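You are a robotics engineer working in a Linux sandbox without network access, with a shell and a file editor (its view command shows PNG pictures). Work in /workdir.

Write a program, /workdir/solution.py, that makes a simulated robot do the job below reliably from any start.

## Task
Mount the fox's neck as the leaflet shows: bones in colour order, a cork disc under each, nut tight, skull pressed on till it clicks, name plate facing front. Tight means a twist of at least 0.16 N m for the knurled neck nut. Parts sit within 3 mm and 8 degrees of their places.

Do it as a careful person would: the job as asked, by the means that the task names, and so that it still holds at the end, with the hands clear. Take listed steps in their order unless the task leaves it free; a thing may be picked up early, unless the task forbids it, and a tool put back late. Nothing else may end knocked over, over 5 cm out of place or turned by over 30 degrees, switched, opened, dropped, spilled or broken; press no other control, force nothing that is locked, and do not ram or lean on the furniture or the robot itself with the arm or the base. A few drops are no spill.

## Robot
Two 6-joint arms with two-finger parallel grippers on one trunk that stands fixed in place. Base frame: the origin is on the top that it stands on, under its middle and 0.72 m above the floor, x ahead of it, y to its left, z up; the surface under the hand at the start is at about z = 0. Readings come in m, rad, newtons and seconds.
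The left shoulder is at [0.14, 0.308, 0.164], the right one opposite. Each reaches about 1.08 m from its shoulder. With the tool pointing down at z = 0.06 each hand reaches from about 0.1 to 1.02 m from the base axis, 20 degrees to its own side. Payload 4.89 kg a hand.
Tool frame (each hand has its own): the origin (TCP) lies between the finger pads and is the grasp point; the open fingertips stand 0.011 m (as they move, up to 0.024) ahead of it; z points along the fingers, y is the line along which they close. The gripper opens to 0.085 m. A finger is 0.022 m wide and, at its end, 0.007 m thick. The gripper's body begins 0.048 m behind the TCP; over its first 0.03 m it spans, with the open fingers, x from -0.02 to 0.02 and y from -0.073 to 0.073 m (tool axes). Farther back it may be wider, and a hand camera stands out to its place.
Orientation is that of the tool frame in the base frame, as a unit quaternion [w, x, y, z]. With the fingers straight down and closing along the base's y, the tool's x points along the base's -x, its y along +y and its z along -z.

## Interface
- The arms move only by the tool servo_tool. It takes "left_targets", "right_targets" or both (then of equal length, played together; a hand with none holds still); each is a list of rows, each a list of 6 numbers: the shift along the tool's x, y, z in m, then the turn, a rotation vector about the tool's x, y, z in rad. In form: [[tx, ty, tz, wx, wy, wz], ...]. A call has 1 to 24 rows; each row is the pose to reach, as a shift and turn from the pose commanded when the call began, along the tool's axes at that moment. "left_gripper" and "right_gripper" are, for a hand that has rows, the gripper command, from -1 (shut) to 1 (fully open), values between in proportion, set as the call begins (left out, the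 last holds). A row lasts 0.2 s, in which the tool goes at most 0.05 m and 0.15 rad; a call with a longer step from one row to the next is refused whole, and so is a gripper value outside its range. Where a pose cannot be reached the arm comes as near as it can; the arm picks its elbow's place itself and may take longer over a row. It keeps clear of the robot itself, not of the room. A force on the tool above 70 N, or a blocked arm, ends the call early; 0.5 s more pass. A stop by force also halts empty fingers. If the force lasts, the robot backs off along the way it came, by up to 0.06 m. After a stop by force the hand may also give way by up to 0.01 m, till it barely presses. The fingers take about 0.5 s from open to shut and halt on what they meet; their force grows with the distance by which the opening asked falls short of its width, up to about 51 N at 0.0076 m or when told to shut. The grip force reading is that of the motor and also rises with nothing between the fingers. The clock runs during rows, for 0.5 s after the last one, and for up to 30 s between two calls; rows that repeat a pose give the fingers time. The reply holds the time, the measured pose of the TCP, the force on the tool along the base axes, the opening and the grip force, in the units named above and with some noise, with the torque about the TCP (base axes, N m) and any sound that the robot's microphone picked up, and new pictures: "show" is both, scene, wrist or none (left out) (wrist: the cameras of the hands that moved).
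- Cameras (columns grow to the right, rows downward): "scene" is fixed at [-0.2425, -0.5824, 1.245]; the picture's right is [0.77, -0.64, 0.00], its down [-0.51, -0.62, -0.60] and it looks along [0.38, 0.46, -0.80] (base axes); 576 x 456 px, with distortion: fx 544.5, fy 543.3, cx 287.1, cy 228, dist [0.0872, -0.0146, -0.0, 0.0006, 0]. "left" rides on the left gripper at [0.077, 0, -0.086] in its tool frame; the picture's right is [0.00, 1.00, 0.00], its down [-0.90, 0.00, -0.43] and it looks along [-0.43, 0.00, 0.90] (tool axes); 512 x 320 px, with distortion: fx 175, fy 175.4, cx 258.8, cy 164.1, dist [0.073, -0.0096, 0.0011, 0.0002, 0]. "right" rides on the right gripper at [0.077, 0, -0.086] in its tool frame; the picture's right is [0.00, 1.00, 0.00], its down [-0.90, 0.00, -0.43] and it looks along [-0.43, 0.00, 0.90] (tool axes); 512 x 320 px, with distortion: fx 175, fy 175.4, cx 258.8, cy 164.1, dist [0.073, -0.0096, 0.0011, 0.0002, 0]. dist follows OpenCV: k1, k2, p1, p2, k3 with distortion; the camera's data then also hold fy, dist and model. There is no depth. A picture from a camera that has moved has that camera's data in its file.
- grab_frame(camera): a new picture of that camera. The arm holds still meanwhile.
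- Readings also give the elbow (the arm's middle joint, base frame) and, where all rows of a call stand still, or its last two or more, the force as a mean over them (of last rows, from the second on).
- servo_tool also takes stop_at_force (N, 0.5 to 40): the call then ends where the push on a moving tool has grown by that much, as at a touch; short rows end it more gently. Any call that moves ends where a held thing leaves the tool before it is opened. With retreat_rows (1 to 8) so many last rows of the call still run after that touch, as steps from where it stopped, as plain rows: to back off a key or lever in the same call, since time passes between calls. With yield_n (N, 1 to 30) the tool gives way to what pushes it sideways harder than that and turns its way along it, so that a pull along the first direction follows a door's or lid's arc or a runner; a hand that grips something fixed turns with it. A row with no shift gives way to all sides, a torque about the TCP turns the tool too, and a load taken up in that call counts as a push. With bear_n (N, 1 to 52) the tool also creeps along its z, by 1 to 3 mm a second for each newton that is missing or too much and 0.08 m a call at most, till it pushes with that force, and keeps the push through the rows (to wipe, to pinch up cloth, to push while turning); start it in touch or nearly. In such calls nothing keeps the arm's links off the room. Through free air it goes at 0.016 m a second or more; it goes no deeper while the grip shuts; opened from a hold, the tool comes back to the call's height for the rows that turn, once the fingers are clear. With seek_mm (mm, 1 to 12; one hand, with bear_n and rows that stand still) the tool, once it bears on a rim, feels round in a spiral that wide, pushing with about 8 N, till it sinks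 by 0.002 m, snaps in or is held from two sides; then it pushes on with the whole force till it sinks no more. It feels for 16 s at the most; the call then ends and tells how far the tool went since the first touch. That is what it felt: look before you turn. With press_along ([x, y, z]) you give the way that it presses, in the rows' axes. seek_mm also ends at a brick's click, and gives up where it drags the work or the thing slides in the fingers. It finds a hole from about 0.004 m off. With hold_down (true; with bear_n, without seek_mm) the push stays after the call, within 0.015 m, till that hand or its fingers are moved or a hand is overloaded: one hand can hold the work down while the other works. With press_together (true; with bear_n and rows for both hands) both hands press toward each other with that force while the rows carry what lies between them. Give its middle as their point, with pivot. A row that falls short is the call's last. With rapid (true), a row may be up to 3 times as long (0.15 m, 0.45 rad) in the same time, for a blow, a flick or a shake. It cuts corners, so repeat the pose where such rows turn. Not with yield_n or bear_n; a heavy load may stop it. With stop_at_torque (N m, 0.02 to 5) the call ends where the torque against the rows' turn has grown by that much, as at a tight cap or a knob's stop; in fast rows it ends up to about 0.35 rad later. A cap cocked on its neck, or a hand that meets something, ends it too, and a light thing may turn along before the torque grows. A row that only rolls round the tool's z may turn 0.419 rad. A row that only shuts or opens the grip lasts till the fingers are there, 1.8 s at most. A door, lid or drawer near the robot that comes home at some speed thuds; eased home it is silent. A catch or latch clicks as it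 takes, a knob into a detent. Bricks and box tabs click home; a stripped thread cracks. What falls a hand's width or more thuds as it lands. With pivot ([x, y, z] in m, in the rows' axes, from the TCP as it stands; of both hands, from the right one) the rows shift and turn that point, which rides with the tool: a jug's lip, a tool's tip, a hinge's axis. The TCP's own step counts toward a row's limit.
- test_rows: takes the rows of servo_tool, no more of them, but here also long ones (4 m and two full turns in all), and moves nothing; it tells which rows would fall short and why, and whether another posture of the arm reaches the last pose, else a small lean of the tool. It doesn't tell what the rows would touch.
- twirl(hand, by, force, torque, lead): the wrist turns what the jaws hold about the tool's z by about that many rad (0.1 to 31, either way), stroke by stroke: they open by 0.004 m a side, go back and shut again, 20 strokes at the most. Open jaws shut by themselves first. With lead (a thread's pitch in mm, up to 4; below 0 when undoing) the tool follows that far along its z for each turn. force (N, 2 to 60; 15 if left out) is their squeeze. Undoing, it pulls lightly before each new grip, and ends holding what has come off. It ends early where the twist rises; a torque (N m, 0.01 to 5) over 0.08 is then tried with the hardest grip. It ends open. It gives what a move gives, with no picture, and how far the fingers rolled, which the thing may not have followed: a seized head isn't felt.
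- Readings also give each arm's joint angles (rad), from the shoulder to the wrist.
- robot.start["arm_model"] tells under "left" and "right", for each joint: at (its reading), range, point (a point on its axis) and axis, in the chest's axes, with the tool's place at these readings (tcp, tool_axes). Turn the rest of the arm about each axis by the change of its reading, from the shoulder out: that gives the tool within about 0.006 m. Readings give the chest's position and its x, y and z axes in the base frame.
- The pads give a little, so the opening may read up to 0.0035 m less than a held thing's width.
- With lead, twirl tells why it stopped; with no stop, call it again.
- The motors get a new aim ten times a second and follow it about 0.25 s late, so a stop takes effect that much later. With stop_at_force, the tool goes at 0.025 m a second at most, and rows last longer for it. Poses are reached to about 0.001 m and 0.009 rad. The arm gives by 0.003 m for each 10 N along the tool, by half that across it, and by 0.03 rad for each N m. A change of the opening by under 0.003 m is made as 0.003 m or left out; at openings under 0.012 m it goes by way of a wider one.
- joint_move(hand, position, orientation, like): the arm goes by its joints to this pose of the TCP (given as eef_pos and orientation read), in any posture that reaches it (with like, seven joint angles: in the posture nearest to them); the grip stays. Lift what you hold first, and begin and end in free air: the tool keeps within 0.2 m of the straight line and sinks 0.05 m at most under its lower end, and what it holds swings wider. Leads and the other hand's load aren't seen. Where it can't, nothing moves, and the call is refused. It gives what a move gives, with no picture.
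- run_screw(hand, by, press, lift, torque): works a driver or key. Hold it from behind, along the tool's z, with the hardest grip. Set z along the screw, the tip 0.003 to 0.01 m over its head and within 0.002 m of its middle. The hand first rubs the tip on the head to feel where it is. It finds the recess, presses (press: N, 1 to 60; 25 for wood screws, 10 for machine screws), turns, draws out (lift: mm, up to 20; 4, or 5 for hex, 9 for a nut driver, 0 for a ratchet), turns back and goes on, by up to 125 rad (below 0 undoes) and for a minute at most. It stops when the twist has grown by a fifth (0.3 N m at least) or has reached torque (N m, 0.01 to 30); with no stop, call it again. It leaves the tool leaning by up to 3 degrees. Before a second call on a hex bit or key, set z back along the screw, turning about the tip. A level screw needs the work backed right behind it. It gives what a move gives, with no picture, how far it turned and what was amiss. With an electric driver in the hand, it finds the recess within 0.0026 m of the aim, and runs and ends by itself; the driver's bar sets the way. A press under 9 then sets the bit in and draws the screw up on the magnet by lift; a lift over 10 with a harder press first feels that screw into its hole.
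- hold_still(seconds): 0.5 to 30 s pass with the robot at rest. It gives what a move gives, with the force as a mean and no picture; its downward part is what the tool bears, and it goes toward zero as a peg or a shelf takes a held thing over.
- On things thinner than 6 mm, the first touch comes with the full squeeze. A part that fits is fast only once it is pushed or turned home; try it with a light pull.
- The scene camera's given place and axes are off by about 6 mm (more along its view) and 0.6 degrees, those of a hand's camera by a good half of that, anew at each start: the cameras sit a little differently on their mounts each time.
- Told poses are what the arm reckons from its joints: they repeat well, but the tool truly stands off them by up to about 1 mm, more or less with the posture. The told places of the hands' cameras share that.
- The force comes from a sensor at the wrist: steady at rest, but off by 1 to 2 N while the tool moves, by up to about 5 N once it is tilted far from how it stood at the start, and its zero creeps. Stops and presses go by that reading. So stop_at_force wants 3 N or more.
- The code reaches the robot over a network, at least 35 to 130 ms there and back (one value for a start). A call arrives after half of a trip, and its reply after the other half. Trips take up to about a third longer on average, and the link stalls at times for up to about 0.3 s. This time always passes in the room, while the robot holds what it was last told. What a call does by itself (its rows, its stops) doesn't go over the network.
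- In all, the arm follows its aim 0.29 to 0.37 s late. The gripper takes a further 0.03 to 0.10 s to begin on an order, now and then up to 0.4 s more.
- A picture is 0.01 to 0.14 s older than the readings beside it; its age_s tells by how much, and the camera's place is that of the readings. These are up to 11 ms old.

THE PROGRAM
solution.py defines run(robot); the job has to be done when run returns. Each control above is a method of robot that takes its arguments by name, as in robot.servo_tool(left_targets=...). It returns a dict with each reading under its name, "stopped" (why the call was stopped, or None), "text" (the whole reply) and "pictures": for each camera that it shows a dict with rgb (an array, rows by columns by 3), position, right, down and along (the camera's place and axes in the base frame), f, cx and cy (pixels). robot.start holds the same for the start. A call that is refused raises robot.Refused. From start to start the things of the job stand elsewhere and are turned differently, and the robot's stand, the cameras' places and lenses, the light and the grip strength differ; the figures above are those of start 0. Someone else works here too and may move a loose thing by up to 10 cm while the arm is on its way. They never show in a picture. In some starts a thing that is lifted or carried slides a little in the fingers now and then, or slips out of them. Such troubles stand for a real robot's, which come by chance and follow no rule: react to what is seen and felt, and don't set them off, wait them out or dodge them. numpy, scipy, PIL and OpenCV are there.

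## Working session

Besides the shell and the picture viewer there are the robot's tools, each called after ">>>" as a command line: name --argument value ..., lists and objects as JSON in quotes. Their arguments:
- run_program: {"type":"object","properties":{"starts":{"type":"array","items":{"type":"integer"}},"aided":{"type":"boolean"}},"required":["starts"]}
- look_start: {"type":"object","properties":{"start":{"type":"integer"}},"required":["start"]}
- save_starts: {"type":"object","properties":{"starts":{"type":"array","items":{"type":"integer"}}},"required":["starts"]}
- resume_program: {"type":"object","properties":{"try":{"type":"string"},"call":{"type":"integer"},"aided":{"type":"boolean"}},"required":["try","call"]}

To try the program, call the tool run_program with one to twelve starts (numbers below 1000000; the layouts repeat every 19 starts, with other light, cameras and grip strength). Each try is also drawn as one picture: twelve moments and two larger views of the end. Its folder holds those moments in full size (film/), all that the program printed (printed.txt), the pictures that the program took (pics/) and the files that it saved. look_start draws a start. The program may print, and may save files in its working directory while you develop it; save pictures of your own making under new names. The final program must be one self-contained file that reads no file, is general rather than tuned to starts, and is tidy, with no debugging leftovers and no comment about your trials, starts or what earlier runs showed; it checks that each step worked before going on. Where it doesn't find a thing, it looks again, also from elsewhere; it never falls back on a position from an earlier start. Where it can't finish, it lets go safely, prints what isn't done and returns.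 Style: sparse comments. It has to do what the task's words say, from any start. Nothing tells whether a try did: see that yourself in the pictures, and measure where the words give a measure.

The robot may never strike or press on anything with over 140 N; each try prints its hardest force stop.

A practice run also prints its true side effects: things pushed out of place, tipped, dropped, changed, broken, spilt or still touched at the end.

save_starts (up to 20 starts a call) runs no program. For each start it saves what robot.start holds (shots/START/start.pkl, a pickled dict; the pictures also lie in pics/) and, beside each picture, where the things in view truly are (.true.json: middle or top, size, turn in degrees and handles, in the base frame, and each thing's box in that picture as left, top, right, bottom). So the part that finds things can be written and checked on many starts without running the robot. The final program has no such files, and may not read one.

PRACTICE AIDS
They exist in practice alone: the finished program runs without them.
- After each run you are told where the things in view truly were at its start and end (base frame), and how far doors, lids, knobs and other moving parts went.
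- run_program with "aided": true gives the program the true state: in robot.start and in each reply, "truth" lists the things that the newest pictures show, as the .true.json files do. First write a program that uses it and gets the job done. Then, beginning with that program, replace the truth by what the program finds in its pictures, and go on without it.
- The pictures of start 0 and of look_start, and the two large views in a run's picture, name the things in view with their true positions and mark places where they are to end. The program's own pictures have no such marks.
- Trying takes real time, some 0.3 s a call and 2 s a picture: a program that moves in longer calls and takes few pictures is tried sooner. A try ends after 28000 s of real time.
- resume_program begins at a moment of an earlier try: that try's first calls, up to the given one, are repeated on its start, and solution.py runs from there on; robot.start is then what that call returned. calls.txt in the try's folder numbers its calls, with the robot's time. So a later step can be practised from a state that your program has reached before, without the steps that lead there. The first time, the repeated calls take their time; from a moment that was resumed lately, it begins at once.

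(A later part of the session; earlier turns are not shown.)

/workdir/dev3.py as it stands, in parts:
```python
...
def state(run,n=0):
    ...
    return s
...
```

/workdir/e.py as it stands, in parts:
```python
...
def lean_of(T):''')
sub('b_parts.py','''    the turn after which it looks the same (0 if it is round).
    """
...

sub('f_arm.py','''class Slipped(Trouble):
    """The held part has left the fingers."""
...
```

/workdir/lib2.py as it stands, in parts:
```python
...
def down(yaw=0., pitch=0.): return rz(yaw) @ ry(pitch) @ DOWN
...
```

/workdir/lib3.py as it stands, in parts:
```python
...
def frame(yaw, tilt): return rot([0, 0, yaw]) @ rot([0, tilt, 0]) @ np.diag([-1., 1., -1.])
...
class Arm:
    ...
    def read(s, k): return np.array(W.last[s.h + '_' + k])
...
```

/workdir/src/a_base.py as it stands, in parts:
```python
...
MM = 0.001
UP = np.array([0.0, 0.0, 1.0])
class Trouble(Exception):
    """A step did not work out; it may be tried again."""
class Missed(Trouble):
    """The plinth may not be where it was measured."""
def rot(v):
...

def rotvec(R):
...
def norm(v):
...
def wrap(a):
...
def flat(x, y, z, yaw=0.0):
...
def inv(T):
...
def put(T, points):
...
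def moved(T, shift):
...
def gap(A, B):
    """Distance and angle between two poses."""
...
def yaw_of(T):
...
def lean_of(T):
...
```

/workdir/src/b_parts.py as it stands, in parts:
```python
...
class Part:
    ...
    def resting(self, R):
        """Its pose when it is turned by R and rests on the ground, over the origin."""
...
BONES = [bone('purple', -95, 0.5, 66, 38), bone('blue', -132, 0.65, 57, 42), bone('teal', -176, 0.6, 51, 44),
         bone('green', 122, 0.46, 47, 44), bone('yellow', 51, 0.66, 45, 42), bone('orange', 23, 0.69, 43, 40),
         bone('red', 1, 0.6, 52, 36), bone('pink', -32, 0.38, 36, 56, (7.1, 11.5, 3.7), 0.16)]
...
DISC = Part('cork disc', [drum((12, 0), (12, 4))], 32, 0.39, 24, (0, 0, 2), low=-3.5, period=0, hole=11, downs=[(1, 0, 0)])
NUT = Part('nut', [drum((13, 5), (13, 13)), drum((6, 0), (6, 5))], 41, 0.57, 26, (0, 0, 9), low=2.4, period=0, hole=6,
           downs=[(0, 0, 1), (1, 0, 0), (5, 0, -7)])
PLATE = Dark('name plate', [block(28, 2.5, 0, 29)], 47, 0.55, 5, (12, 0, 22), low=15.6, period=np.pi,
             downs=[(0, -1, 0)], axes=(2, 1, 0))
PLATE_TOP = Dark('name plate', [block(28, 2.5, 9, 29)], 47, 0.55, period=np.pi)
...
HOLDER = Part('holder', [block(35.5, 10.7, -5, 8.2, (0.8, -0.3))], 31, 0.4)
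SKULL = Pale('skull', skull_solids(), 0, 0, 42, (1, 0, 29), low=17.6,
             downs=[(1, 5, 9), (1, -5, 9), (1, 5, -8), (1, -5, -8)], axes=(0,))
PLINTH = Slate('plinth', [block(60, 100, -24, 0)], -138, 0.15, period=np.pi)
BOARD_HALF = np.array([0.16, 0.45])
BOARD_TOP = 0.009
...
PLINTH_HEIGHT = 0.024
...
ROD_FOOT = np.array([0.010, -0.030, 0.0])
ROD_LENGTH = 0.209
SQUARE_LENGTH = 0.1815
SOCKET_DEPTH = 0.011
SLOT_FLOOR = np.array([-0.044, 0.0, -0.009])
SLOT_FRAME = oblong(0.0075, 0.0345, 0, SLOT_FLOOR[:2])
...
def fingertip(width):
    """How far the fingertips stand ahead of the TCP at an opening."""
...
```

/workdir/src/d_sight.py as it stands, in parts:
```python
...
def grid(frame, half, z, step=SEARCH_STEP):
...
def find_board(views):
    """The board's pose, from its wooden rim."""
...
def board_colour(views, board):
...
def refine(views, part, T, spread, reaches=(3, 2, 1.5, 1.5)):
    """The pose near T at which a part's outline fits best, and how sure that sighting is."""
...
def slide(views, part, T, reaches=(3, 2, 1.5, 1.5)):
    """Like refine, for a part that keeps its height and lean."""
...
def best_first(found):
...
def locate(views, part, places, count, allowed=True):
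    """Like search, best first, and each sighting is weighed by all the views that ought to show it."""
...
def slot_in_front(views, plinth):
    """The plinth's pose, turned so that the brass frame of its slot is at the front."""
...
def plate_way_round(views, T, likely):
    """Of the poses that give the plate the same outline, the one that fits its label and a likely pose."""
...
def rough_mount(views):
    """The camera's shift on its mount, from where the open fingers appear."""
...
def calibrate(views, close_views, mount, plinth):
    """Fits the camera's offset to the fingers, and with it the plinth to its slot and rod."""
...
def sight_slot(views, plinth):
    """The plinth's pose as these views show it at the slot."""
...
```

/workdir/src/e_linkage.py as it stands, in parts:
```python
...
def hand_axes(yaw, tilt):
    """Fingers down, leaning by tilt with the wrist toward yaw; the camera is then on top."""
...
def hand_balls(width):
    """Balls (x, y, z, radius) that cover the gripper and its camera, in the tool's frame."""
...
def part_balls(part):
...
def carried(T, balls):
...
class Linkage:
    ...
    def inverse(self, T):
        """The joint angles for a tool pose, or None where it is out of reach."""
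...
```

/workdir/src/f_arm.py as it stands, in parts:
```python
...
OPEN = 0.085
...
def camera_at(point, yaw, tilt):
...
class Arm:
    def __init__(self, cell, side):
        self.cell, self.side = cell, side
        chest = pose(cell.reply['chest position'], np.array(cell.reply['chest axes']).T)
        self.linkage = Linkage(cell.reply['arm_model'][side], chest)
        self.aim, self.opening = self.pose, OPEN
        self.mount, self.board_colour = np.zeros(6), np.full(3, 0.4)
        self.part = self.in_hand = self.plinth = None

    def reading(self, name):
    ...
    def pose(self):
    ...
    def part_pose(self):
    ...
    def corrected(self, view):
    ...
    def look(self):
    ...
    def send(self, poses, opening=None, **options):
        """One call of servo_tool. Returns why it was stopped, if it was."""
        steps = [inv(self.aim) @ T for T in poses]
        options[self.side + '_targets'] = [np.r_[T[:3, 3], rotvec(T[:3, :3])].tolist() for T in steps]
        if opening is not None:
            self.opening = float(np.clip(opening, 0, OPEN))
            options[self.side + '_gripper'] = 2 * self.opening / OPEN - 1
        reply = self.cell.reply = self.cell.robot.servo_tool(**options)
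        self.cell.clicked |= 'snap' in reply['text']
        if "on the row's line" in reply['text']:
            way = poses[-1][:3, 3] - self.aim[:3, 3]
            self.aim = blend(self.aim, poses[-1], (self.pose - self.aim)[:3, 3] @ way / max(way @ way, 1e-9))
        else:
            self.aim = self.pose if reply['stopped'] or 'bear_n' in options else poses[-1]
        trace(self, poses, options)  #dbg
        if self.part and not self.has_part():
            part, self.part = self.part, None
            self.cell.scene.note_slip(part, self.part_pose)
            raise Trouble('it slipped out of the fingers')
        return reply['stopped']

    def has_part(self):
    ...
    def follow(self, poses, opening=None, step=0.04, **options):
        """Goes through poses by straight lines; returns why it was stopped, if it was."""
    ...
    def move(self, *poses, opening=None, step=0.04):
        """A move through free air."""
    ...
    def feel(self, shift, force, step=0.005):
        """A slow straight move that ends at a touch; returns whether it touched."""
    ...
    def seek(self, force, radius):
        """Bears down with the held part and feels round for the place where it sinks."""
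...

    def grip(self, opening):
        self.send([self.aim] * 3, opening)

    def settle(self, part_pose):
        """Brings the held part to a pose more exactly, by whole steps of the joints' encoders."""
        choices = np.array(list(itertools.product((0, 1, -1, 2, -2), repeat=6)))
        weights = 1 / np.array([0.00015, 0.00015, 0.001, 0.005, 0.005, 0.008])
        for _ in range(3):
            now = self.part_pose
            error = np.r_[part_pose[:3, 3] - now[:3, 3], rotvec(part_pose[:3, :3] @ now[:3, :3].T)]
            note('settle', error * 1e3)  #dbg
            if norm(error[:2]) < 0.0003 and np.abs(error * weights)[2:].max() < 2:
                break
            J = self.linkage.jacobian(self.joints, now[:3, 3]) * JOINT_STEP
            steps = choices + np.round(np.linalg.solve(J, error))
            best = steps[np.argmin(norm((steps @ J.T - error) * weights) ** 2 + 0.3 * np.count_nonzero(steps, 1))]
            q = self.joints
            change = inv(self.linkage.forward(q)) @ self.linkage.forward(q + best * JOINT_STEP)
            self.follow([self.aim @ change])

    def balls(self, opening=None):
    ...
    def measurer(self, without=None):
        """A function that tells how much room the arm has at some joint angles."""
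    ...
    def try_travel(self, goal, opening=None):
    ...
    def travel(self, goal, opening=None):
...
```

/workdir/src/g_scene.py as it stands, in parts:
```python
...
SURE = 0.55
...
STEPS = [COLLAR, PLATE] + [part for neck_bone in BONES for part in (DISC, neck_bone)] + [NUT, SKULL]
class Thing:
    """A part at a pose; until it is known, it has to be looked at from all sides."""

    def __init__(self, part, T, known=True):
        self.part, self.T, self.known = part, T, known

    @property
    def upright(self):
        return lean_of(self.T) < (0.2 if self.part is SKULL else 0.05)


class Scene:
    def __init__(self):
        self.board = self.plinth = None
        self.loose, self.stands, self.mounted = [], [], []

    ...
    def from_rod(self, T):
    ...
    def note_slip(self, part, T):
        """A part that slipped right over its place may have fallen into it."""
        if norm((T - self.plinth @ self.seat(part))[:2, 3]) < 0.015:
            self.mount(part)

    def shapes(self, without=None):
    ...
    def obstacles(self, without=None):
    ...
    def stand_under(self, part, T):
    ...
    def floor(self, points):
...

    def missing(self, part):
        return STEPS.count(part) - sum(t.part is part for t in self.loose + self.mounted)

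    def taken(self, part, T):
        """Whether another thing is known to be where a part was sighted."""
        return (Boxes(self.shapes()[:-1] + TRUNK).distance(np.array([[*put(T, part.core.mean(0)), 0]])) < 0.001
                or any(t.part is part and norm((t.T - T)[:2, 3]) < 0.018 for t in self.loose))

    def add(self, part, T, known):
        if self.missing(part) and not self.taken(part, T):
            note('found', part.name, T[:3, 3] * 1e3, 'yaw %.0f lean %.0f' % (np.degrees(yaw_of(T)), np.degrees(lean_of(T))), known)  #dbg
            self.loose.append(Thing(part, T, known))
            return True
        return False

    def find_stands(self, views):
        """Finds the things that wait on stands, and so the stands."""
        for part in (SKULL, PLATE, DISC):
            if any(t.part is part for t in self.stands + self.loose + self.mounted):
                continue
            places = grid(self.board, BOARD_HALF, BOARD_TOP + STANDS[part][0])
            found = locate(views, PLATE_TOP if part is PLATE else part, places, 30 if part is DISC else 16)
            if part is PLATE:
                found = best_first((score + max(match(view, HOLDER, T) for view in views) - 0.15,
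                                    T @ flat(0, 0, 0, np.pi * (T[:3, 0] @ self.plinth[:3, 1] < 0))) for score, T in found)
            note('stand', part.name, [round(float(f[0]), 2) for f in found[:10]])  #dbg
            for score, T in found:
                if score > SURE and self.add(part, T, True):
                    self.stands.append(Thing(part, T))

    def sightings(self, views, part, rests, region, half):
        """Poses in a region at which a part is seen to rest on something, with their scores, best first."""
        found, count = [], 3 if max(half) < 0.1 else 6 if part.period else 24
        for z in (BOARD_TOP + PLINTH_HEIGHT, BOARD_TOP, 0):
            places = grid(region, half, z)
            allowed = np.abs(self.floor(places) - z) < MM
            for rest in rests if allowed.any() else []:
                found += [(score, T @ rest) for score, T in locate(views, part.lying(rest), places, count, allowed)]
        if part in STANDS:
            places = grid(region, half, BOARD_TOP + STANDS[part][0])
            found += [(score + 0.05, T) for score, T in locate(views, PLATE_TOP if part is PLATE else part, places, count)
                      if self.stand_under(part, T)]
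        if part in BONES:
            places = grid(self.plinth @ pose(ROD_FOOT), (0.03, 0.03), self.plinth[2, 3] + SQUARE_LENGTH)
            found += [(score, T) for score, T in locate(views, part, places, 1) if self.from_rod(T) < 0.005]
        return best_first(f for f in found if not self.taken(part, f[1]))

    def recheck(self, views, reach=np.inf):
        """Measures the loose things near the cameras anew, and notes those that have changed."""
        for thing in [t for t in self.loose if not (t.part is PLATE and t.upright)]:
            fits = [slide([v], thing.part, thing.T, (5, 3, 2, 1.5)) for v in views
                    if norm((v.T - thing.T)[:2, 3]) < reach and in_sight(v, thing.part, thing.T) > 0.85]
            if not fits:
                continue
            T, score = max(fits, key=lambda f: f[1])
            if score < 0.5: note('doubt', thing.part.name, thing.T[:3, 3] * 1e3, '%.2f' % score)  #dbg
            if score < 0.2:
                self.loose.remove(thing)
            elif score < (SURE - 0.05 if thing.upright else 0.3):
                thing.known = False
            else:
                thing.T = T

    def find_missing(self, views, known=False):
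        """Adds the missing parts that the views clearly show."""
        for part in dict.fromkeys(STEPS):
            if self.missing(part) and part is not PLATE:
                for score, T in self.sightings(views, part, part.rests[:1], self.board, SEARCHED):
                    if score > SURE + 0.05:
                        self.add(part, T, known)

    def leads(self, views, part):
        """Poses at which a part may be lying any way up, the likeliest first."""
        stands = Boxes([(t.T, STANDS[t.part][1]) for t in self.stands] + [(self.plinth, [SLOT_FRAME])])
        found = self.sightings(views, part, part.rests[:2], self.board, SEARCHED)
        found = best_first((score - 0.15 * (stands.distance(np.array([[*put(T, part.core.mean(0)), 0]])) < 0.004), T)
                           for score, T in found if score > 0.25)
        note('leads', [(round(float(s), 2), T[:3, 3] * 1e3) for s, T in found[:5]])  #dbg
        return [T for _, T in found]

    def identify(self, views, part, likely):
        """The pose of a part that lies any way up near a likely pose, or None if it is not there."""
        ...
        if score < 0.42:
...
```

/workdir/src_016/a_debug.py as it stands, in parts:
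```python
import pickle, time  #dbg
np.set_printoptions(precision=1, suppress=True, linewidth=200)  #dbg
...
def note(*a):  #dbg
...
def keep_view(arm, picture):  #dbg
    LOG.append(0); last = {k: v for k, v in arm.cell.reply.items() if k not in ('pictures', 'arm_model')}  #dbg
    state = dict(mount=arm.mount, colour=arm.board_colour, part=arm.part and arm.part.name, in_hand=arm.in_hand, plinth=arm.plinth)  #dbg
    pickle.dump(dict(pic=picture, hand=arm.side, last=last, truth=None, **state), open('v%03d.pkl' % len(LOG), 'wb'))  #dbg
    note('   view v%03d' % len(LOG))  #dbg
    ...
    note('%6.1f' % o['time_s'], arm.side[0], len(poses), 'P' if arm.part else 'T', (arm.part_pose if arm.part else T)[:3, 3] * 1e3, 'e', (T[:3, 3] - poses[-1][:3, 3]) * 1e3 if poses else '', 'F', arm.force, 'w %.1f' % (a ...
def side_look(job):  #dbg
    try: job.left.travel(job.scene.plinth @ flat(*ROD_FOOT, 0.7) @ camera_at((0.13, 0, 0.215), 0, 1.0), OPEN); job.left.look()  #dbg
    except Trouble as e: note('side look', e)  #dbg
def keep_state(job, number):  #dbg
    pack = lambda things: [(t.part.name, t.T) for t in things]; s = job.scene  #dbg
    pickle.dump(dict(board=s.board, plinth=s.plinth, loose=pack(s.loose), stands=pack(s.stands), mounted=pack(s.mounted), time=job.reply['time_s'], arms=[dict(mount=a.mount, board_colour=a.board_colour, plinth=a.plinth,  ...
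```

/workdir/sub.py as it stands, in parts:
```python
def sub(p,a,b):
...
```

```bash
cd /workdir && cp -r src src_mid && python3 - <<'EOF'
from sub import sub
g='g_scene.py'
sub(g,'''    """A part at a pose; until it is known, it has to be looked at from all sides."""

    def __init__(self, part, T, known=True):
        self.part, self.T, self.known = part, T, known

    @property
    def upright(self):''','''    """A part at a pose. sure is how well it was seen; at 0 it has to be looked at from all sides."""

    def __init__(self, part, T, sure=1.0):
        self.part, self.T, self.sure = part, T, sure

    @property
    def middle(self):
        return put(self.T, self.part.core.mean(0))

    @property
    def upright(self):''')
sub(g,"self.loose, self.stands, self.mounted = [], [], []","self.loose, self.stands, self.mounted, self.misses = [], [], [], []")
sub(g,'''        """A part that slipped right over its place may have fallen into it."""
        if norm((T - self.plinth @ self.seat(part))[:2, 3]) < 0.015:
            self.mount(part)
''','''        """Notes where to look first for a part that slipped; it may have fallen into its place."""
        if norm((T - self.plinth @ self.seat(part))[:2, 3]) < 0.015:
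            self.mount(part)
        else:
            self.loose.append(Thing(part, moved(T, UP * (self.floor(T[:3, 3]) - put(T, part.points)[:, 2].min())), 0))
''')
sub(g,'''    def add(self, part, T, known):
        if self.missing(part) and not self.taken(part, T):
            note('found', part.name, T[:3, 3] * 1e3, 'yaw %.0f lean %.0f' % (np.degrees(yaw_of(T)), np.degrees(lean_of(T))), known)  #dbg
            self.loose.append(Thing(part, T, known))
''','''    def doubt(self, part, T):
        """What speaks against a sighting: the times that the part was sought there in vain."""
        return 0.12 * sum(t.part is part and norm(t.middle - Thing(part, T).middle) < 0.015 for t in self.misses)

    def add(self, part, T, sure):
        if self.missing(part) and not self.taken(part, T):
            note('found', part.name, T[:3, 3] * 1e3, 'yaw %.0f lean %.0f sure %.2f' % (np.degrees(yaw_of(T)), np.degrees(lean_of(T)), sure))  #dbg
            self.loose.append(Thing(part, T, sure))
''')
sub(g,"if score > SURE and self.add(part, T, True):","if score > SURE and self.add(part, T, score):")
sub(g,"        return best_first(f for f in found if not self.taken(part, f[1]))","        return best_first((score - self.doubt(part, T), T) for score, T in found if not self.taken(part, T))")
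sub(g,'''            elif score < (SURE - 0.05 if thing.upright else 0.3):
                thing.known = False''','''            elif score < (0.65 if thing.upright else 0.45) * thing.sure:
                thing.sure = 0''')
sub(g,"def find_missing(self, views, known=False):","def find_missing(self, views, trusted=False):")
sub(g,"                        self.add(part, T, known)","                        self.add(part, T, score * trusted)")
sub(g,'''        """Poses at which a part may be lying any way up, the likeliest first."""''','''        """What may be a missing part, lying any way up; the likeliest first."""''')
sub(g,"        return [T for _, T in found]\n","        return [Thing(part, T, 0) for _, T in found]\n")
s=open('src/'+g).read()
i=s.index('    def identify(')
s=s[:i]+'''    def identify(self, views, thing):
        """Finds out how a thing lies, or notes that it is not there."""
        part = thing.part
        self.loose = [t for t in self.loose if t is not thing]
        guesses = [T for _, T in self.sightings(views, part, part.rests, flat(*thing.middle), (0.05, 0.05))[:8]]
        shapes = [PLATE_TOP if part is PLATE and self.stand_under(part, T) else part for T in guesses]
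        fits = [slide(views, shape, T, (5, 3, 2, 1.5))[::-1] for shape, T in zip(shapes, guesses)]
        if not any(score > 0.75 for score, _ in fits):
            askew = [refine(views, part, T, [0.006] * 3 + [0.3] * 3, (9, 7, 5, 4, 3, 2, 1.5)) for T in guesses]
            fits += [(score - 0.06, T) for T, score in askew
                     if put(T, part.points)[:, 2].min() > self.floor(put(T, part.points)).min() - 0.003]
        note('identify', part.name, [(round(float(s), 2), int(np.degrees(lean_of(T)))) for s, T in fits])  #dbg
        for score, T in best_first((score - self.doubt(part, T), T) for score, T in fits):
            if score > 0.42 and self.add(part, plate_way_round(views, T, thing.T) if part is PLATE else T, score):
                return
        self.misses.append(thing)
        self.find_missing(views)

    def sight_last(self, views):
        """The part that was mounted last, as the views show it near its place, or None."""
        part, seat = self.mounted[-1].part, self.plinth @ self.mounted[-1].T
        lean = 0.05 * (part is SKULL)
        spread = [0.001, 0.001, 0.004 if part is NUT else 0.001, lean, lean, 0.1 * bool(part.period)]
        T, score = refine(views, PLATE_TOP if part is PLATE else part, seat, spread, (6, 4, 3, 2, 1.5))
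        note('sight', part.name, len(views), (T - seat)[:3, 3] * 1e3, np.degrees(rotvec((inv(seat) @ T)[:3, :3])), '%.2f' % score)  #dbg
        if score < 0.25:
            return None
        return Thing(part, plate_way_round(views, T, seat) if part is PLATE else T, score)
'''
open('src/'+g,'w').write(s)

f='f_arm.py'
sub(f,"        self.part = self.in_hand = self.plinth = None","        self.part = self.grasp = self.in_hand = self.plinth = None")
sub(f,"        self.cell.clicked |= 'snap' in reply['text']\n","        self.cell.clicked |= any(line.startswith('heard') and 'snap' in line for line in reply['text'].split('\\n'))\n")
sub(f,'''    def grip(self, opening):
        self.send([self.aim] * 3, opening)
''','''    def grip(self, opening):
        self.send([self.aim] * 3, opening)

    def twirl(self, turns, torque):
        """Turns what lies between the fingers along its thread; returns whether it grew tight."""
        self.cell.reply = self.cell.robot.twirl(hand=self.side, by=2 * np.pi * turns, force=15, torque=torque,
                                                lead=np.sign(turns) * THREAD_PITCH / MM)
        self.aim = self.pose
        note('twirl', self.pose[:3, 3] * 1e3, self.cell.reply.get('fingers rolled'), self.cell.reply['stopped'])  #dbg
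        return bool(self.cell.reply['stopped'])

    def withdraw(self):
        """Backs the fingers away from what is between them."""
        self.move(self.aim @ pose((0, 0, -0.02)), self.aim @ pose((0, 0, -0.06)), step=0.02)

    def release(self):
        self.part = None
        self.grip(self.grasp.opening)
        self.withdraw()
''')
sub('b_parts.py',"SOCKET_DEPTH = 0.011\n","THREAD_PITCH = 0.001\nSOCKET_DEPTH = 0.011\n")
EOF
rm src/h_job.py
cat > src/h_grasp.py <<'EOF'


# Ways to hold a thing and to lay it down.

TILT = 0.87  # The lean at which the hand and its camera pass beside the rod.
HOVER = 0.06


class Grasp:
    """The tool's pose in a part's frame, and how wide the part is between the pads."""

    def __init__(self, part, T, width):
        self.T, self.width = T, width
        self.opening = min(width + (0.026 if part is SKULL or width < 0.01 else 0.01), OPEN)


def mounting_grasp(part, turn, tilt, lowest=-np.inf):
    """With no turn, the wrist is toward the part's -x."""
    R = hand_axes(np.pi + turn, tilt)
    finger_end = np.array([-0.011 if tilt else 0, 0, fingertip(part.width)])
    return Grasp(part, pose(np.r_[part.grip[:2], max(part.low, lowest)] - R @ finger_end, R), part.width)


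def loose_grasps(thing, floor):
    """Grasps that close along a level line, for a thing that lies any way up."""
    part, core = thing.part, put(thing.T, thing.part.core)
    yaws = []
    for axis in thing.T[:3, part.axes].T:
        if abs(axis[2]) < 0.95:
            yaws += [np.arctan2(axis[1], axis[0]), np.arctan2(-axis[1], -axis[0])]
        elif not part.period:
            yaws += list(np.radians(range(0, 360, 30)))
    for inset, tilt, yaw in itertools.product((0.007, 0.003), (0, 0.45, -0.3, 0.8, -0.6, 1.05), yaws):
        R = hand_axes(yaw, tilt)
        across = core @ R[:, 1]
        pinched = (core[across > across.max() - MM].mean(0) + core[across < across.min() + MM].mean(0)) / 2
        lowest_corner = np.array([-0.011 * np.sign(tilt), 0, fingertip(np.ptp(across))])
        T = pose(pinched, R) @ pose(np.array([-np.sign(tilt), 0, 1]) * inset - lowest_corner)
        lift = max(floor - put(T, lowest_corner)[2], 0)
        if lift < 0.0025:
            yield Grasp(part, inv(thing.T) @ moved(T, UP * lift), np.ptp(across))


def ways_down(part, in_hand, opening):
    """Poses over the ground from which a held part may be let go, with their faults; the most upright first."""
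    leans = itertools.product(np.radians(range(-60, 61, 15)), np.radians(range(-60, 61, 30)))
    balls, ways = carried(inv(in_hand), hand_balls(opening)), []
    for R in [np.eye(3)] + [hand_axes(0, tilt) @ rot((roll, 0, 0)) @ in_hand[:3, :3] for tilt, roll in leans]:
        hand = carried(part.resting(R), balls)
        drop = max(0, (hand[:, 3] + 0.008 * (hand[:, 3] > 0.01) - hand[:, 2]).max())
        if drop < 0.015:
            ways.append((lean_of(R) + 10 * drop, moved(part.resting(R), UP * drop)))
    return sorted(ways, key=lambda way: way[0])
EOF
cat > src/i_cell.py <<'EOF'


# Looking about with both arms.

# Camera places (x, y, z, tilt) from which an arm looks the table over; y is toward its own side.
LOOKOUTS = [(0.39, 0.25, 0.39, 0.3), (0.39, 0.08, 0.44, 0.3), (0.24, 0.12, 0.42, 0.15), (0.47, 0.36, 0.42, 0.5)]


class Cell:
    def __init__(self, robot):
        self.robot, self.reply = robot, robot.start
        self.scene, self.clicked = Scene(), False
        self.arms = self.left, self.right = Arm(self, 'left'), Arm(self, 'right')

    def nearer_first(self, point):
        return self.arms if point[1] > 0 else self.arms[::-1]

    def rod_yaw(self, arm):
        """The hand's yaw for work at the rod, in the plinth's frame."""
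        return 1.0 if arm is self.left else np.pi / 2

    def park(self, arm):
        x, y, yaw = (0.27, 0.49, 0.0) if arm is self.left else (0.35, -0.36, 1.2)
        goal = pose((x, y, 0.3), hand_axes(yaw, TILT))
        if gap(arm.pose, goal)[0] > 0.02:
            arm.travel(goal)

    def make_way(self, arm):
        self.park(self.left if arm is self.right else self.right)

    def survey(self, arm, lookouts):
        views = []
        for x, y, z, tilt in lookouts:
            if arm.try_travel(camera_at((x, y if arm is self.left else -y, z), 0, tilt), OPEN):
                views.append(arm.look())
        return views

    def look_round(self, spot):
        """Close pictures of a spot from several sides."""
        views = []
        for arm in self.nearer_first(spot):
            self.make_way(arm)
            for yaw in (-2.1, 0, 2.1):
                places = (pose(spot, hand_axes(yaw, tilt)) @ pose(-UP * distance)
                          for distance in (0.08, 0.13, 0.19, 0.26) for tilt in (-0.3, 0, TILT, 0.4))
                if any(arm.try_travel(place, OPEN) for place in places):
                    views.append(arm.look())
            if len(views) > 1:
                break
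        return views

    def prepare(self):
        """Finds the board, the plinth and the parts, and calibrates both cameras."""
        for arm in self.arms:
            arm.move(moved(arm.aim, UP * max(0.33 - arm.aim[2, 3], 0)), opening=OPEN)
        views = {self.left: [], self.right: []}
        for lookouts in (LOOKOUTS[1::-1], LOOKOUTS[2:]):
            views[self.right] += self.survey(self.right, lookouts)
            views[self.left] += self.survey(self.left, lookouts)
            if self.find_furniture(views):
                break
            self.park(self.left)
        else:
            raise Trouble('the board and the plinth were not found')
        every = [arm.corrected(view) for arm in self.arms for view in views[arm]]
        untouched = not self.scene.stands
        self.scene.recheck(every)
        self.scene.find_stands(every)
        self.scene.find_missing(every, untouched)
        for arm in (self.right, self.left):
            self.make_way(arm)
            self.sight_rod(arm, views[arm])

    def find_furniture(self, views):
        every = views[self.left] + views[self.right]
        board = find_board(every)
        if board is None or not all(views.values()):
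            return False
        self.scene.board = board
        for arm in self.arms:
            arm.board_colour = board_colour(views[arm], board)
            arm.mount = calibrate(views[arm], [], rough_mount(views[arm]), None)[0]
            for view in views[arm]:
                arm.corrected(view)
        found = locate(every, PLINTH, grid(board, BOARD_HALF, BOARD_TOP + PLINTH_HEIGHT), 3)
        note('board', board[:3, 3] * 1e3, 'plinth', [(round(float(s), 2), T[:2, 3] * 1e3) for s, T in found])  #dbg
        if not found or found[0][0] < SURE - 0.1:
            return False
        self.scene.plinth = slot_in_front(every, found[0][1])
        return True

    def sight_rod(self, arm, far_views):
        """Measures the rod from close by, in the posture in which the arm works at it."""
        rod = self.scene.plinth @ flat(*ROD_FOOT, self.rod_yaw(arm))
        views = []
        for place in [(0.085, 0.035, 0.277), (0.085, -0.07, 0.277), (0.06, -0.01, 0.31)]:
            arm.travel(rod @ camera_at(place, 0, TILT), OPEN)
            views.append(arm.look())
        mount, plinth, share = calibrate(far_views, views, arm.mount, self.scene.plinth)
        note('calibrated', arm.side, mount * 1e3, put(plinth, ROD_FOOT) * 1e3, '%.2f' % share)  #dbg
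        if share < 0.4:
            raise Trouble('the rod could not be measured')
        arm.mount, arm.plinth, self.scene.plinth = mount, plinth, plinth

    def examine(self, thing):
        self.scene.identify(self.look_round(thing.middle), thing)

    def hunt(self, part):
        """Looks the table over for a missing part, and takes a close look at what might be it."""
        for lookouts in (LOOKOUTS[:2], LOOKOUTS[2:]):
            views = []
            for arm in self.arms:
                self.make_way(arm)
                views += self.survey(arm, lookouts)
            self.scene.recheck(views)
            self.scene.find_stands(views)
            self.scene.find_missing(views)
            for lead in [] if self.scene.of_kind(part) else self.scene.leads(views, part)[:3]:
                self.examine(lead)
                if self.scene.of_kind(part):
                    break
            if self.scene.of_kind(part):
                return
        raise Trouble(f'the {part.name} was not found')

    def whereabouts(self, part):
        """A loose part of this kind that has been seen well; those on their stands come first."""
        for _ in range(6):
            if not self.scene.of_kind(part):
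                self.hunt(part)
            thing = max(self.scene.of_kind(part),
                        key=lambda t: (bool(self.scene.stand_under(part, t.T)), t.T[0, 3] + 0.3 * t.T[1, 3]))
            if thing.sure:
                return thing
            self.examine(thing)
        raise Trouble(f'the {part.name} could not be made out')
EOF
cat > src/j_handler.py <<'EOF'


# Picking things up and putting them down.

class Handler(Cell):
    def arm_for(self, part):
        return self.right if part in BONES + [NUT] else self.left

    def mounting_grasps(self, thing):
        """The grasps from which a thing can go straight to its place, the handiest first."""
        part = thing.part
        if not thing.upright:
            return []
        on_stand = self.scene.stand_under(part, thing.T)
        from_above = part in (PLATE, NUT, SKULL) or part is DISC and not on_stand
        liked = 0.6 if self.arm_for(part) is self.left else 0.0
        turns = liked - np.pi - yaw_of(thing.T) + np.radians(sorted(range(-165, 181, 15), key=abs))
        return [mounting_grasp(part, turn, 0 if from_above else TILT, -np.inf if on_stand else 0)
                for turn in ([0] if part.period else turns)]

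    def rated(self, arm, thing, grasps, least=0.0025):
        """The grasps that leave the hand some room on its way down, each with that room (up to 7 mm)."""
        room, wide = arm.measurer(thing), hand_balls(OPEN)
        for grasp in grasps:
            narrow, spare = hand_balls(grasp.opening), 0.007
            for rise, balls, need in [(0, narrow, 0), (0.015, narrow, 0), (0.035, narrow, 0), (HOVER, wide, 0.01)]:
                if spare > least:
                    spare = min(spare, room(arm.linkage.inverse(moved(thing.T @ grasp.T, UP * rise)), balls) - need)
            if spare > least:
                yield spare, grasp

    def pick(self, part):
        """Gets a part into the hand that mounts it."""
        arm = self.arm_for(part)
        for _ in range(6):
            thing = self.whereabouts(part)
            self.make_way(arm)
            choices = list(self.rated(arm, thing, self.mounting_grasps(thing)))
            if not choices:
                self.lay_ready(thing)
            elif self.take(arm, thing, max(choices, key=lambda c: round(c[0] / 0.0015))[1]):
                return
        raise Trouble(f'the {part.name} could not be picked up')

    def lay_ready(self, thing, tries=2):
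        """Moves a thing to a free place and stands it up, or else takes away what is in the way."""
        for arm in self.arms:
            self.park(arm)
        grasps = list(loose_grasps(thing, self.scene.floor(thing.middle)))
        choices = []
        for arm in self.nearer_first(thing.middle):
            for spare, grasp in self.rated(arm, thing, grasps, -0.0015):
                ways = ways_down(thing.part, inv(grasp.T), grasp.opening)
                if ways:
                    choices.append((round(ways[0][0] - 60 * spare + 2 * (spare < 0.001), 1), arm, grasp))
        if choices:
            cost, arm, grasp = min(choices, key=lambda c: c[0])
            note('lay ready', thing.part.name, arm.side, 'of', len(choices), 'cost', cost, 'width %.1f' % (grasp.width * 1e3))  #dbg
            if self.take(arm, thing, grasp):
                self.put_down(arm)
            return
        near = [t for t in self.scene.loose if t is not thing and norm(t.middle - thing.middle) < 0.08]
        if not near or not tries:
            thing.sure = 0
            raise Trouble(f'the {thing.part.name} lies where no hand gets at it')
        self.lay_ready(min(near, key=lambda t: norm(t.middle - thing.middle)), tries - 1)

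    def take(self, arm, thing, grasp):
        """Looks at a thing from above and picks it up; returns False if it is not as was thought."""
        part, expected = thing.part, thing.T
        arm.travel(moved(thing.T @ grasp.T, UP * HOVER), OPEN)
        views = [arm.look()]
        self.scene.recheck(views, 0.15)
        self.scene.find_missing(views)
        if thing in self.scene.loose and part in (SKULL, PLATE) and thing.upright:
            self.measure_closely(arm, thing, views)
        shift, turn = gap(thing.T, expected)
        if (thing not in self.scene.loose or not thing.sure or shift > 0.012 or turn > 0.4
                or not any(self.rated(arm, thing, [grasp], -0.002))):
            return False
        tool = thing.T @ grasp.T
        note('take', part.name, thing.T[:3, 3] * 1e3, np.degrees(rotvec(thing.T[:3, :3])), 'yaw %.2f tilt %.2f' % (wrap(np.arctan2(-tool[0, 1], tool[1, 1])), np.arcsin(tool[2, 0])))  #dbg
        arm.grasp, thing.sure = grasp, 0
        arm.move(moved(tool, UP * 0.05), moved(tool, UP * 0.035), opening=grasp.opening)
        arm.feel(-UP * 0.027, 4)
        arm.feel(UP * (tool[2, 3] - arm.aim[2, 3]), 4, 0.002)
        if arm.pose[2, 3] > tool[2, 3] + 0.003:
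            arm.withdraw()
            raise Trouble(f'the fingers met something on the way to the {part.name}')
        arm.grip(grasp.width - 0.007)
        if not arm.has_part() or abs(arm.reading('gripper_width') - grasp.width + MM) > 0.004:
            self.scene.misses.append(thing)
            arm.release()
            raise Trouble(f'the {part.name} did not sit in the fingers as it should')
        self.scene.loose.remove(thing)
        arm.part, arm.in_hand = part, inv(arm.pose) @ thing.T
        across = put(arm.in_hand, part.core)[:, 1]
        arm.in_hand[1, 3] -= (across.min() + across.max()) / 2
        if not part.period:
            arm.in_hand = arm.in_hand @ flat(0, 0, 0, np.arctan2(grasp.T[0, 1], -grasp.T[1, 1]))
        arm.move(moved(arm.aim, UP * 0.015), moved(arm.aim, UP * HOVER), step=0.01)
        return True

    def measure_closely(self, arm, thing, views):
        """Measures the skull or the standing plate from both sides."""
        hover = arm.aim
        for side in (1, -1):
            if any(arm.try_travel(moved(hover, hover[:3, 1] * side * way + UP * 0.01)) for way in (0.05, 0.03)):
                views.append(arm.look())
        arm.travel(hover)
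        if thing.part is SKULL:
            thing.T, score = refine(views, SKULL, thing.T, [0.003, 0.003, 0.002, 0.1, 0.1, 0.1], (6, 4, 3, 2, 1.5))
        else:
            shape = HOLDER if self.scene.stand_under(PLATE, thing.T) else PLATE
            T, score = refine(views, shape, thing.T, [0.003, 0.003, 0, 0, 0, 0.03], (4, 3, 2, 1.5))
            thing.T = plate_way_round(views, T, T)
        note('measured closely %.2f' % score)  #dbg
        if score < 0.3:
            thing.sure = 0

    def free_places(self, arm):
        """Poses in which the held part can be let go, such that it is then easy to take hold of."""
        part, user = arm.part, self.arm_for(arm.part)
        room, boxes, hand = arm.measurer(), self.scene.obstacles(), hand_balls(arm.grasp.opening)
        spots = sorted(grid(self.scene.board, BOARD_HALF - 0.045, BOARD_TOP, 0.025).reshape(-1, 3),
                       key=lambda spot: norm(spot - arm.part_pose[:3, 3]))
        yaws = yaw_of(self.scene.plinth @ self.scene.seat(part)) + np.radians(sorted(range(-150, 181, 30), key=abs))
        for margin in (0.045, 0.025):
            clear = [spot for spot in spots if boxes.distance(np.array([[*spot, margin]])) > 0][:30]
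            for _, way in ways_down(part, arm.in_hand, arm.grasp.opening):
                places = [flat(*spot, yaw) @ way for spot in clear for yaw in yaws]
                places = [T for T in places if boxes.distance(carried(T, part_balls(part))) > 0.012]
                if part is SKULL and lean_of(way) < 0.01:
                    places = [t.T for t in self.scene.stands if t.part is SKULL] + places
                for T in places:
                    thing, tool = Thing(part, T), T @ inv(arm.in_hand)
                    if (all(room(arm.linkage.inverse(moved(tool, UP * rise)), hand) > 0.004 for rise in (0, HOVER))
                            and (not thing.upright or any(self.rated(user, thing, self.mounting_grasps(thing))))):
                        yield T

    def put_down(self, arm):
        for place in itertools.islice(self.free_places(arm), 10):
            note('put down', arm.part.name, place[:3, 3] * 1e3, 'yaw %.0f lean %.0f' % (np.degrees(yaw_of(place)), np.degrees(lean_of(place))))  #dbg
            if arm.try_travel(moved(place, UP * HOVER) @ inv(arm.in_hand)):
                return self.set_down(arm, HOVER)
        raise Trouble(f'there is no free place for the {arm.part.name}')

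    def set_down(self, arm, height):
        """Lowers the held part by about a height until it touches, and lets go."""
        if not arm.feel(-UP * (height - 0.008), 4):
            arm.feel(-UP * 0.014, 3.5, 0.0015)
        self.scene.loose.append(Thing(arm.part, arm.part_pose, 0))
        arm.release()

    def recover(self):
        """Frees both hands after a mishap."""
        for arm in self.arms:
            if gap(arm.aim, arm.pose)[0] > 0.002:
                arm.move(arm.pose)
            if arm.part:
                on_rod = self.scene.from_rod(arm.part_pose) < 0.02
                clear = self.scene.plinth[2, 3] + ROD_LENGTH + 0.02 if on_rod else 0.08
                arm.move(moved(arm.aim, UP * max(clear - arm.part_pose[2, 3], 0)), step=0.01)
                self.put_down(arm)
            elif arm.grasp and arm.measurer()(arm.joints, arm.balls()) < 0.006:
                arm.release()
EOF
cat > src/k_job.py <<'EOF'


# The job.

TIGHT = 0.18
CROWN = np.array([-0.010, 0, 0.044])  # Fingertips centred here push on the skull right over its socket.
HARDEST_PUSH = 55


class Job(Handler):
    def over_rod(self, yaw):
        return flat(*ROD_FOOT[:2], ROD_LENGTH, yaw)

    def present(self, arm, target):
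        """Carries the held part to a pose, and measures there how it lies in the fingers."""
        arm.travel(target @ inv(arm.in_hand))
        part = arm.part
        spread = [0.003, 0.0007, 0.002, 0.02, 0.05, 0.04 * bool(part.period)]
        if part is NUT:
            spread = [0.002, 0.0007, 0, 0, 0, 0]
        T, score = refine([arm.look()], part, arm.part_pose, spread, (6, 4, 2.5, 1.5, 1.5))
        D = inv(arm.part_pose) @ T  #dbg
        note('in hand', part.name, (put(D, part.grip) - part.grip) * 1e3, np.degrees(rotvec(D[:3, :3])), '%.2f' % score)  #dbg
        if score < 0.3 and part not in (PLATE, DISC):
            raise Trouble(f'the {part.name} has shifted in the fingers')
        if score >= 0.3 and not (part is PLATE and gap(T, arm.part_pose)[0] < 0.002):
            arm.in_hand = inv(arm.pose) @ T

    def find_hole(self, arm, target):
        """Lowers the held ring until the rod's tip is in its hole; returns the force in free air."""
        probes = [(0, 0)] + [r * np.array([np.cos(a), np.sin(a)]) for r, count in ((0.0015, 6), (0.003, 12))
                             for a in np.arange(count) * 2 * np.pi / count]
        for offset in probes:
            over = moved(target, [*offset, 0.004])
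            arm.move(moved(arm.aim, UP * max(over[2, 3] - arm.part_pose[2, 3], 0)), over @ inv(arm.in_hand), step=0.01)
            arm.settle(over)
            unloaded = arm.force
            if not arm.feel(-UP * 0.012, 3.5, 0.0012) or arm.part_pose[2, 3] < target[2, 3] - 0.004:
                return unloaded
        raise Missed(f'the {arm.part.name} did not go onto the rod')

    def slide_down(self, arm, height, unloaded, bears):
        """Guides the held ring down the rod to a height, giving way to the rod's side push.

        Where it bears on something at that height, it has to be felt to do so.
        """
        stalls, end = 0, height - 0.007 * bears
        while arm.part_pose[2, 3] > end + 0.0012:
            on_taper = arm.part_pose[2, 3] > arm.plinth[2, 3] + SQUARE_LENGTH - 0.006
            way = min(arm.part_pose[2, 3] - height - 0.006, 0.03 if on_taper else 0.06)
            step = 0.002 if on_taper else 0.005
            if way < 0.004:
                way, step = arm.part_pose[2, 3] - end, 0.0015
            if arm.feel(-UP * way, 4 + 1.5 * stalls, step):
                if arm.part_pose[2, 3] < height + 0.003:
                    return
                stalls += 1
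                if stalls > 8:
                    raise Trouble(f'the {arm.part.name} sticks on the rod')
            push = (arm.force - unloaded) * [1, 1, 0]
            if norm(push) > 1.2:
                arm.follow([moved(arm.aim, push / norm(push) * min(0.0002 * norm(push), 0.001))])
        if bears:
            raise Missed(f'nothing was felt under the {arm.part.name}')

    def insert(self, arm, mouth, least, most):
        """Lowers the held part into a close fit, where it has to sink by between two depths."""
        over = moved(mouth, UP * 0.005)
        arm.move(moved(over, UP * 0.015) @ inv(arm.in_hand), over @ inv(arm.in_hand), step=0.01)
        arm.settle(over)
        for radius, force in ((0, 4), (0, 10), (0.002, 4), (0.004, 4), (0, 10)):
            if radius:
                arm.seek(8, radius)
            if not arm.feel(UP * (mouth[2, 3] - most - arm.part_pose[2, 3]), force, 0.0015):
                break
            if arm.part_pose[2, 3] < mouth[2, 3] - least:
                return
        raise Missed(f'the {arm.part.name} did not go into its place')

    def thread(self, arm, part):
        """Slips the collar, a disc or a bone over the rod."""
        self.pick(part)
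        tip = arm.plinth @ self.over_rod(self.rod_yaw(arm) - np.pi)
        height = (arm.plinth @ self.scene.seat(part))[2, 3]
        if arm.grasp.T[2, 2] < -0.95:
            # The rod fits only this far between fingers that point straight down.
            height = max(height + 0.002, tip[2, 3] - 0.06)
        elif part is DISC:
            height += 0.0045
        self.present(arm, moved(tip, UP * 0.03))
        self.slide_down(arm, height, self.find_hole(arm, tip), part is not DISC)

    def set_plate(self, arm):
        seat = self.scene.seat(PLATE)
        self.make_way(arm)
        views = []
        for shift in (0, -0.05):
            arm.travel(arm.plinth @ moved(seat, (shift, 0, 0.06)) @ mounting_grasp(PLATE, 0, 0).T, OPEN)
            views.append(arm.look())
        plinth, share = sight_slot(views, arm.plinth)
        note('slot', put(plinth, SLOT_FLOOR) * 1e3, np.degrees(yaw_of(plinth)), '%.2f' % share)  #dbg
        if share < 0.4:
            raise Missed('the slot was not seen')
        self.pick(PLATE)
        self.present(arm, plinth @ moved(seat, (-0.03, 0, 0.031)))
        self.insert(arm, plinth @ moved(seat, -UP * SLOT_FLOOR[2]), 0.0065, 0.017)

    def cap_rod(self, arm, part):
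        """Sets the nut or the skull on the rod's end."""
        self.pick(part)
        self.clicked = False
        tip = arm.plinth @ self.over_rod(np.pi if part is NUT else np.pi / 2)
        self.present(arm, moved(tip, UP * (0.03 if part is NUT else 0.035)))
        self.insert(arm, tip, *((0.008, 0.026) if part is NUT else (0.005, 0.019)))

    def touch(self, arm, surface, opening):
        """Feels for a surface with the fingertips; returns how far above its expected pose it is."""
        tool = surface @ pose(UP * fingertip(opening), hand_axes(np.pi, 0))
        arm.travel(moved(tool, UP * 0.035), opening)
        if not arm.feel(-UP * 0.025, 4):
            arm.feel(-UP * 0.02, 4, 0.0015)
        note('touch %.1f' % ((arm.pose[2, 3] - tool[2, 3]) * 1e3))  #dbg
        return arm.pose[2, 3] - tool[2, 3]

    def tighten(self, arm):
        """Runs the nut down until it is tight, then tries the twist and feels that it is down."""
        seat = arm.plinth @ self.scene.mounted[-1].T @ flat(0, 0, 0, -np.pi / 2)
        arm.grasp = mounting_grasp(NUT, 0, 0, 0.006)
        working = seat @ arm.grasp.T

        def reach_down():
            arm.travel(moved(working, UP * 0.04), arm.grasp.opening)
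            if arm.feel(-UP * 0.04, 4):
                raise Trouble('the fingers did not get round the nut')

        reach_down()
        for _ in range(6):
            stopped = arm.twirl(2, TIGHT + 0.04)
            arm.grip(arm.grasp.opening)
            arm.move(working)
            if stopped:
                break
        arm.grip(NUT.width - 0.01)
        tight = arm.has_part() and arm.send([arm.aim @ flat(0, 0, 0, 0.004 * i) for i in range(1, 21)], stop_at_torque=TIGHT)
        arm.release()
        if not tight:
            raise Trouble('the nut is not tight')
        if self.touch(arm, moved(seat, UP * NUT.height), 0.013) > 0.003:
            reach_down()
            arm.twirl(-1.5, 1.0)
            arm.release()
            raise Trouble('the nut jammed before it was down')
        arm.withdraw()

    def press_skull(self, arm):
        """Pushes on the crown with the shut fingers until the skull clicks."""
        if abs(self.touch(arm, arm.plinth @ self.scene.mounted[-1].T @ pose(CROWN), 0)) < 0.007:
            touching, unloaded = arm.pose, arm.force[2]
            while not self.clicked and arm.force[2] - unloaded < HARDEST_PUSH and gap(arm.pose, touching)[0] < 0.01:
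                if arm.follow([moved(arm.aim, -UP * 0.002)]):
                    break
        arm.withdraw()
        if not self.clicked:
            raise Trouble('the skull did not click')

    def confirm(self, views):
        """Makes sure that the part mounted last sits in its place; if not, it counts as loose again."""
        last = self.scene.mounted[-1]
        seat = Thing(last.part, self.scene.plinth @ last.T)
        for views in (views, None):
            views = self.look_round(seat.middle) if views is None else views
            seen = self.scene.sight_last(views) if views else None
            if seen and np.all(np.less(gap(seen.T, seat.T), (0.01, 0.1))):
                return
        self.scene.mounted.pop()
        if seen:
            self.scene.loose.append(seen)
            raise Trouble(f'the {last.part.name} sits askew')
        self.scene.find_missing(views)
        raise Missed(f'the {last.part.name} is not in its place')

    def mount(self, number):
        part, views = STEPS[number], []
        arm = self.arm_for(part)
        if len(self.scene.mounted) == number:
            if part is PLATE:
                self.set_plate(arm)
            elif part in (NUT, SKULL):
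                self.cap_rod(arm, part)
            else:
                self.thread(arm, part)
            note('seated', part.name, (arm.part_pose - arm.plinth @ self.scene.seat(part))[:3, 3] * 1e3)  #dbg
            self.scene.mount(part)
            arm.release()
            if part is not PLATE:
                views = [arm.look()]
        self.confirm(views)
        if part is NUT:
            self.make_way(arm)
            self.tighten(arm)
        elif part is SKULL and not self.clicked:
            self.make_way(arm)
            self.press_skull(arm)
            self.confirm([])

    def attempt(self, name, action, *arguments):
        """Runs an action; returns the trouble that it met, if any."""
        try:
            action(*arguments)
        except (Trouble, self.robot.Refused, ValueError, cv2.error) as trouble:
            print(f'{name}: {trouble}')
            note('TROUBLE', trouble, '' if isinstance(trouble, Trouble) else traceback.format_exc())  #dbg
            return trouble
        return None

    def persist(self, number):
        """Mounts one part, in several tries if need be; returns whether it is done."""
        name, measured = STEPS[number].name, number > 0
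        for _ in range(7):
            note('STEP', number, name); keep_state(self, number)  #dbg
            if not any(arm.part for arm in self.arms):
                measured = measured or not self.attempt('survey', self.prepare)
                if measured:
                    trouble = self.attempt(name, self.mount, number)
                    if not trouble:
                        return True
                    measured = not isinstance(trouble, Missed)
            self.attempt('freeing the hands', self.recover)
        return False

    def run(self):
        for number in range(len(STEPS)):
            if not self.persist(number):
                print('Not done:', ', '.join(part.name for part in STEPS[number:]))
                break
        else:
            print('Done.')
        for arm in self.arms:
            if arm.part:
                self.attempt('letting go', self.set_down, arm, arm.part_pose[2, 3] - BOARD_TOP)
            self.attempt('parking', self.park, arm)


def run(robot):
    Job(robot).run()
EOF
python3 - <<'EOF'
from sub import sub
sub('g_scene.py','''    def missing(self, part):''','''    def of_kind(self, part):
        return [t for t in self.loose if t.part is part]

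    def missing(self, part):''')
sub('g_scene.py',"or any(t.part is part and norm((t.T - T)[:2, 3]) < 0.018 for t in self.loose))","or any(norm((t.T - T)[:2, 3]) < 0.018 for t in self.of_kind(part)))")
sub('a_debug.py',"import pickle, time  #dbg","import pickle, time, traceback  #dbg")
s=open('src/a_debug.py').read()
i=s.index('def side_look'); j=s.index('def keep_state')
s=s[:i]+s[j:]
open('src/a_debug.py','w').write(s)
sub('a_debug.py',"def keep_state(job, number):  #dbg\n","def keep_state(job, number):  #dbg\n    if job.scene.plinth is None: return  #dbg\n")
sub('a_debug.py',"in_hand=arm.in_hand, plinth=arm.plinth)  #dbg","in_hand=arm.in_hand, plinth=arm.plinth)  #dbg\n    s = arm.cell.scene; state['scene'] = dict(board=s.board, plinth=s.plinth, **{k: [(t.part.name, t.T, t.sure) for t in getattr(s, k)] for k in ('loose', 'stands', 'mounted', 'misses')})  #dbg")
EOF
cat src/a_debug.py | head -8; python3 -c "import dev"; ./build.sh
```

```text
import pickle, time, traceback  #dbg
np.set_printoptions(precision=1, suppress=True, linewidth=200)  #dbg
LOG = []  #dbg
def note(*a):  #dbg
    with open('log.txt', 'a') as f: print(*a, file=f)  #dbg
def keep_view(arm, picture):  #dbg
    LOG.append(0); last = {k: v for k, v in arm.cell.reply.items() if k not in ('pictures', 'arm_model')}  #dbg
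    state = dict(mount=arm.mount, colour=arm.board_colour, part=arm.part and arm.part.name, in_hand=arm.in_hand, plinth=arm.plinth)  #dbg
1840 solution.py
```

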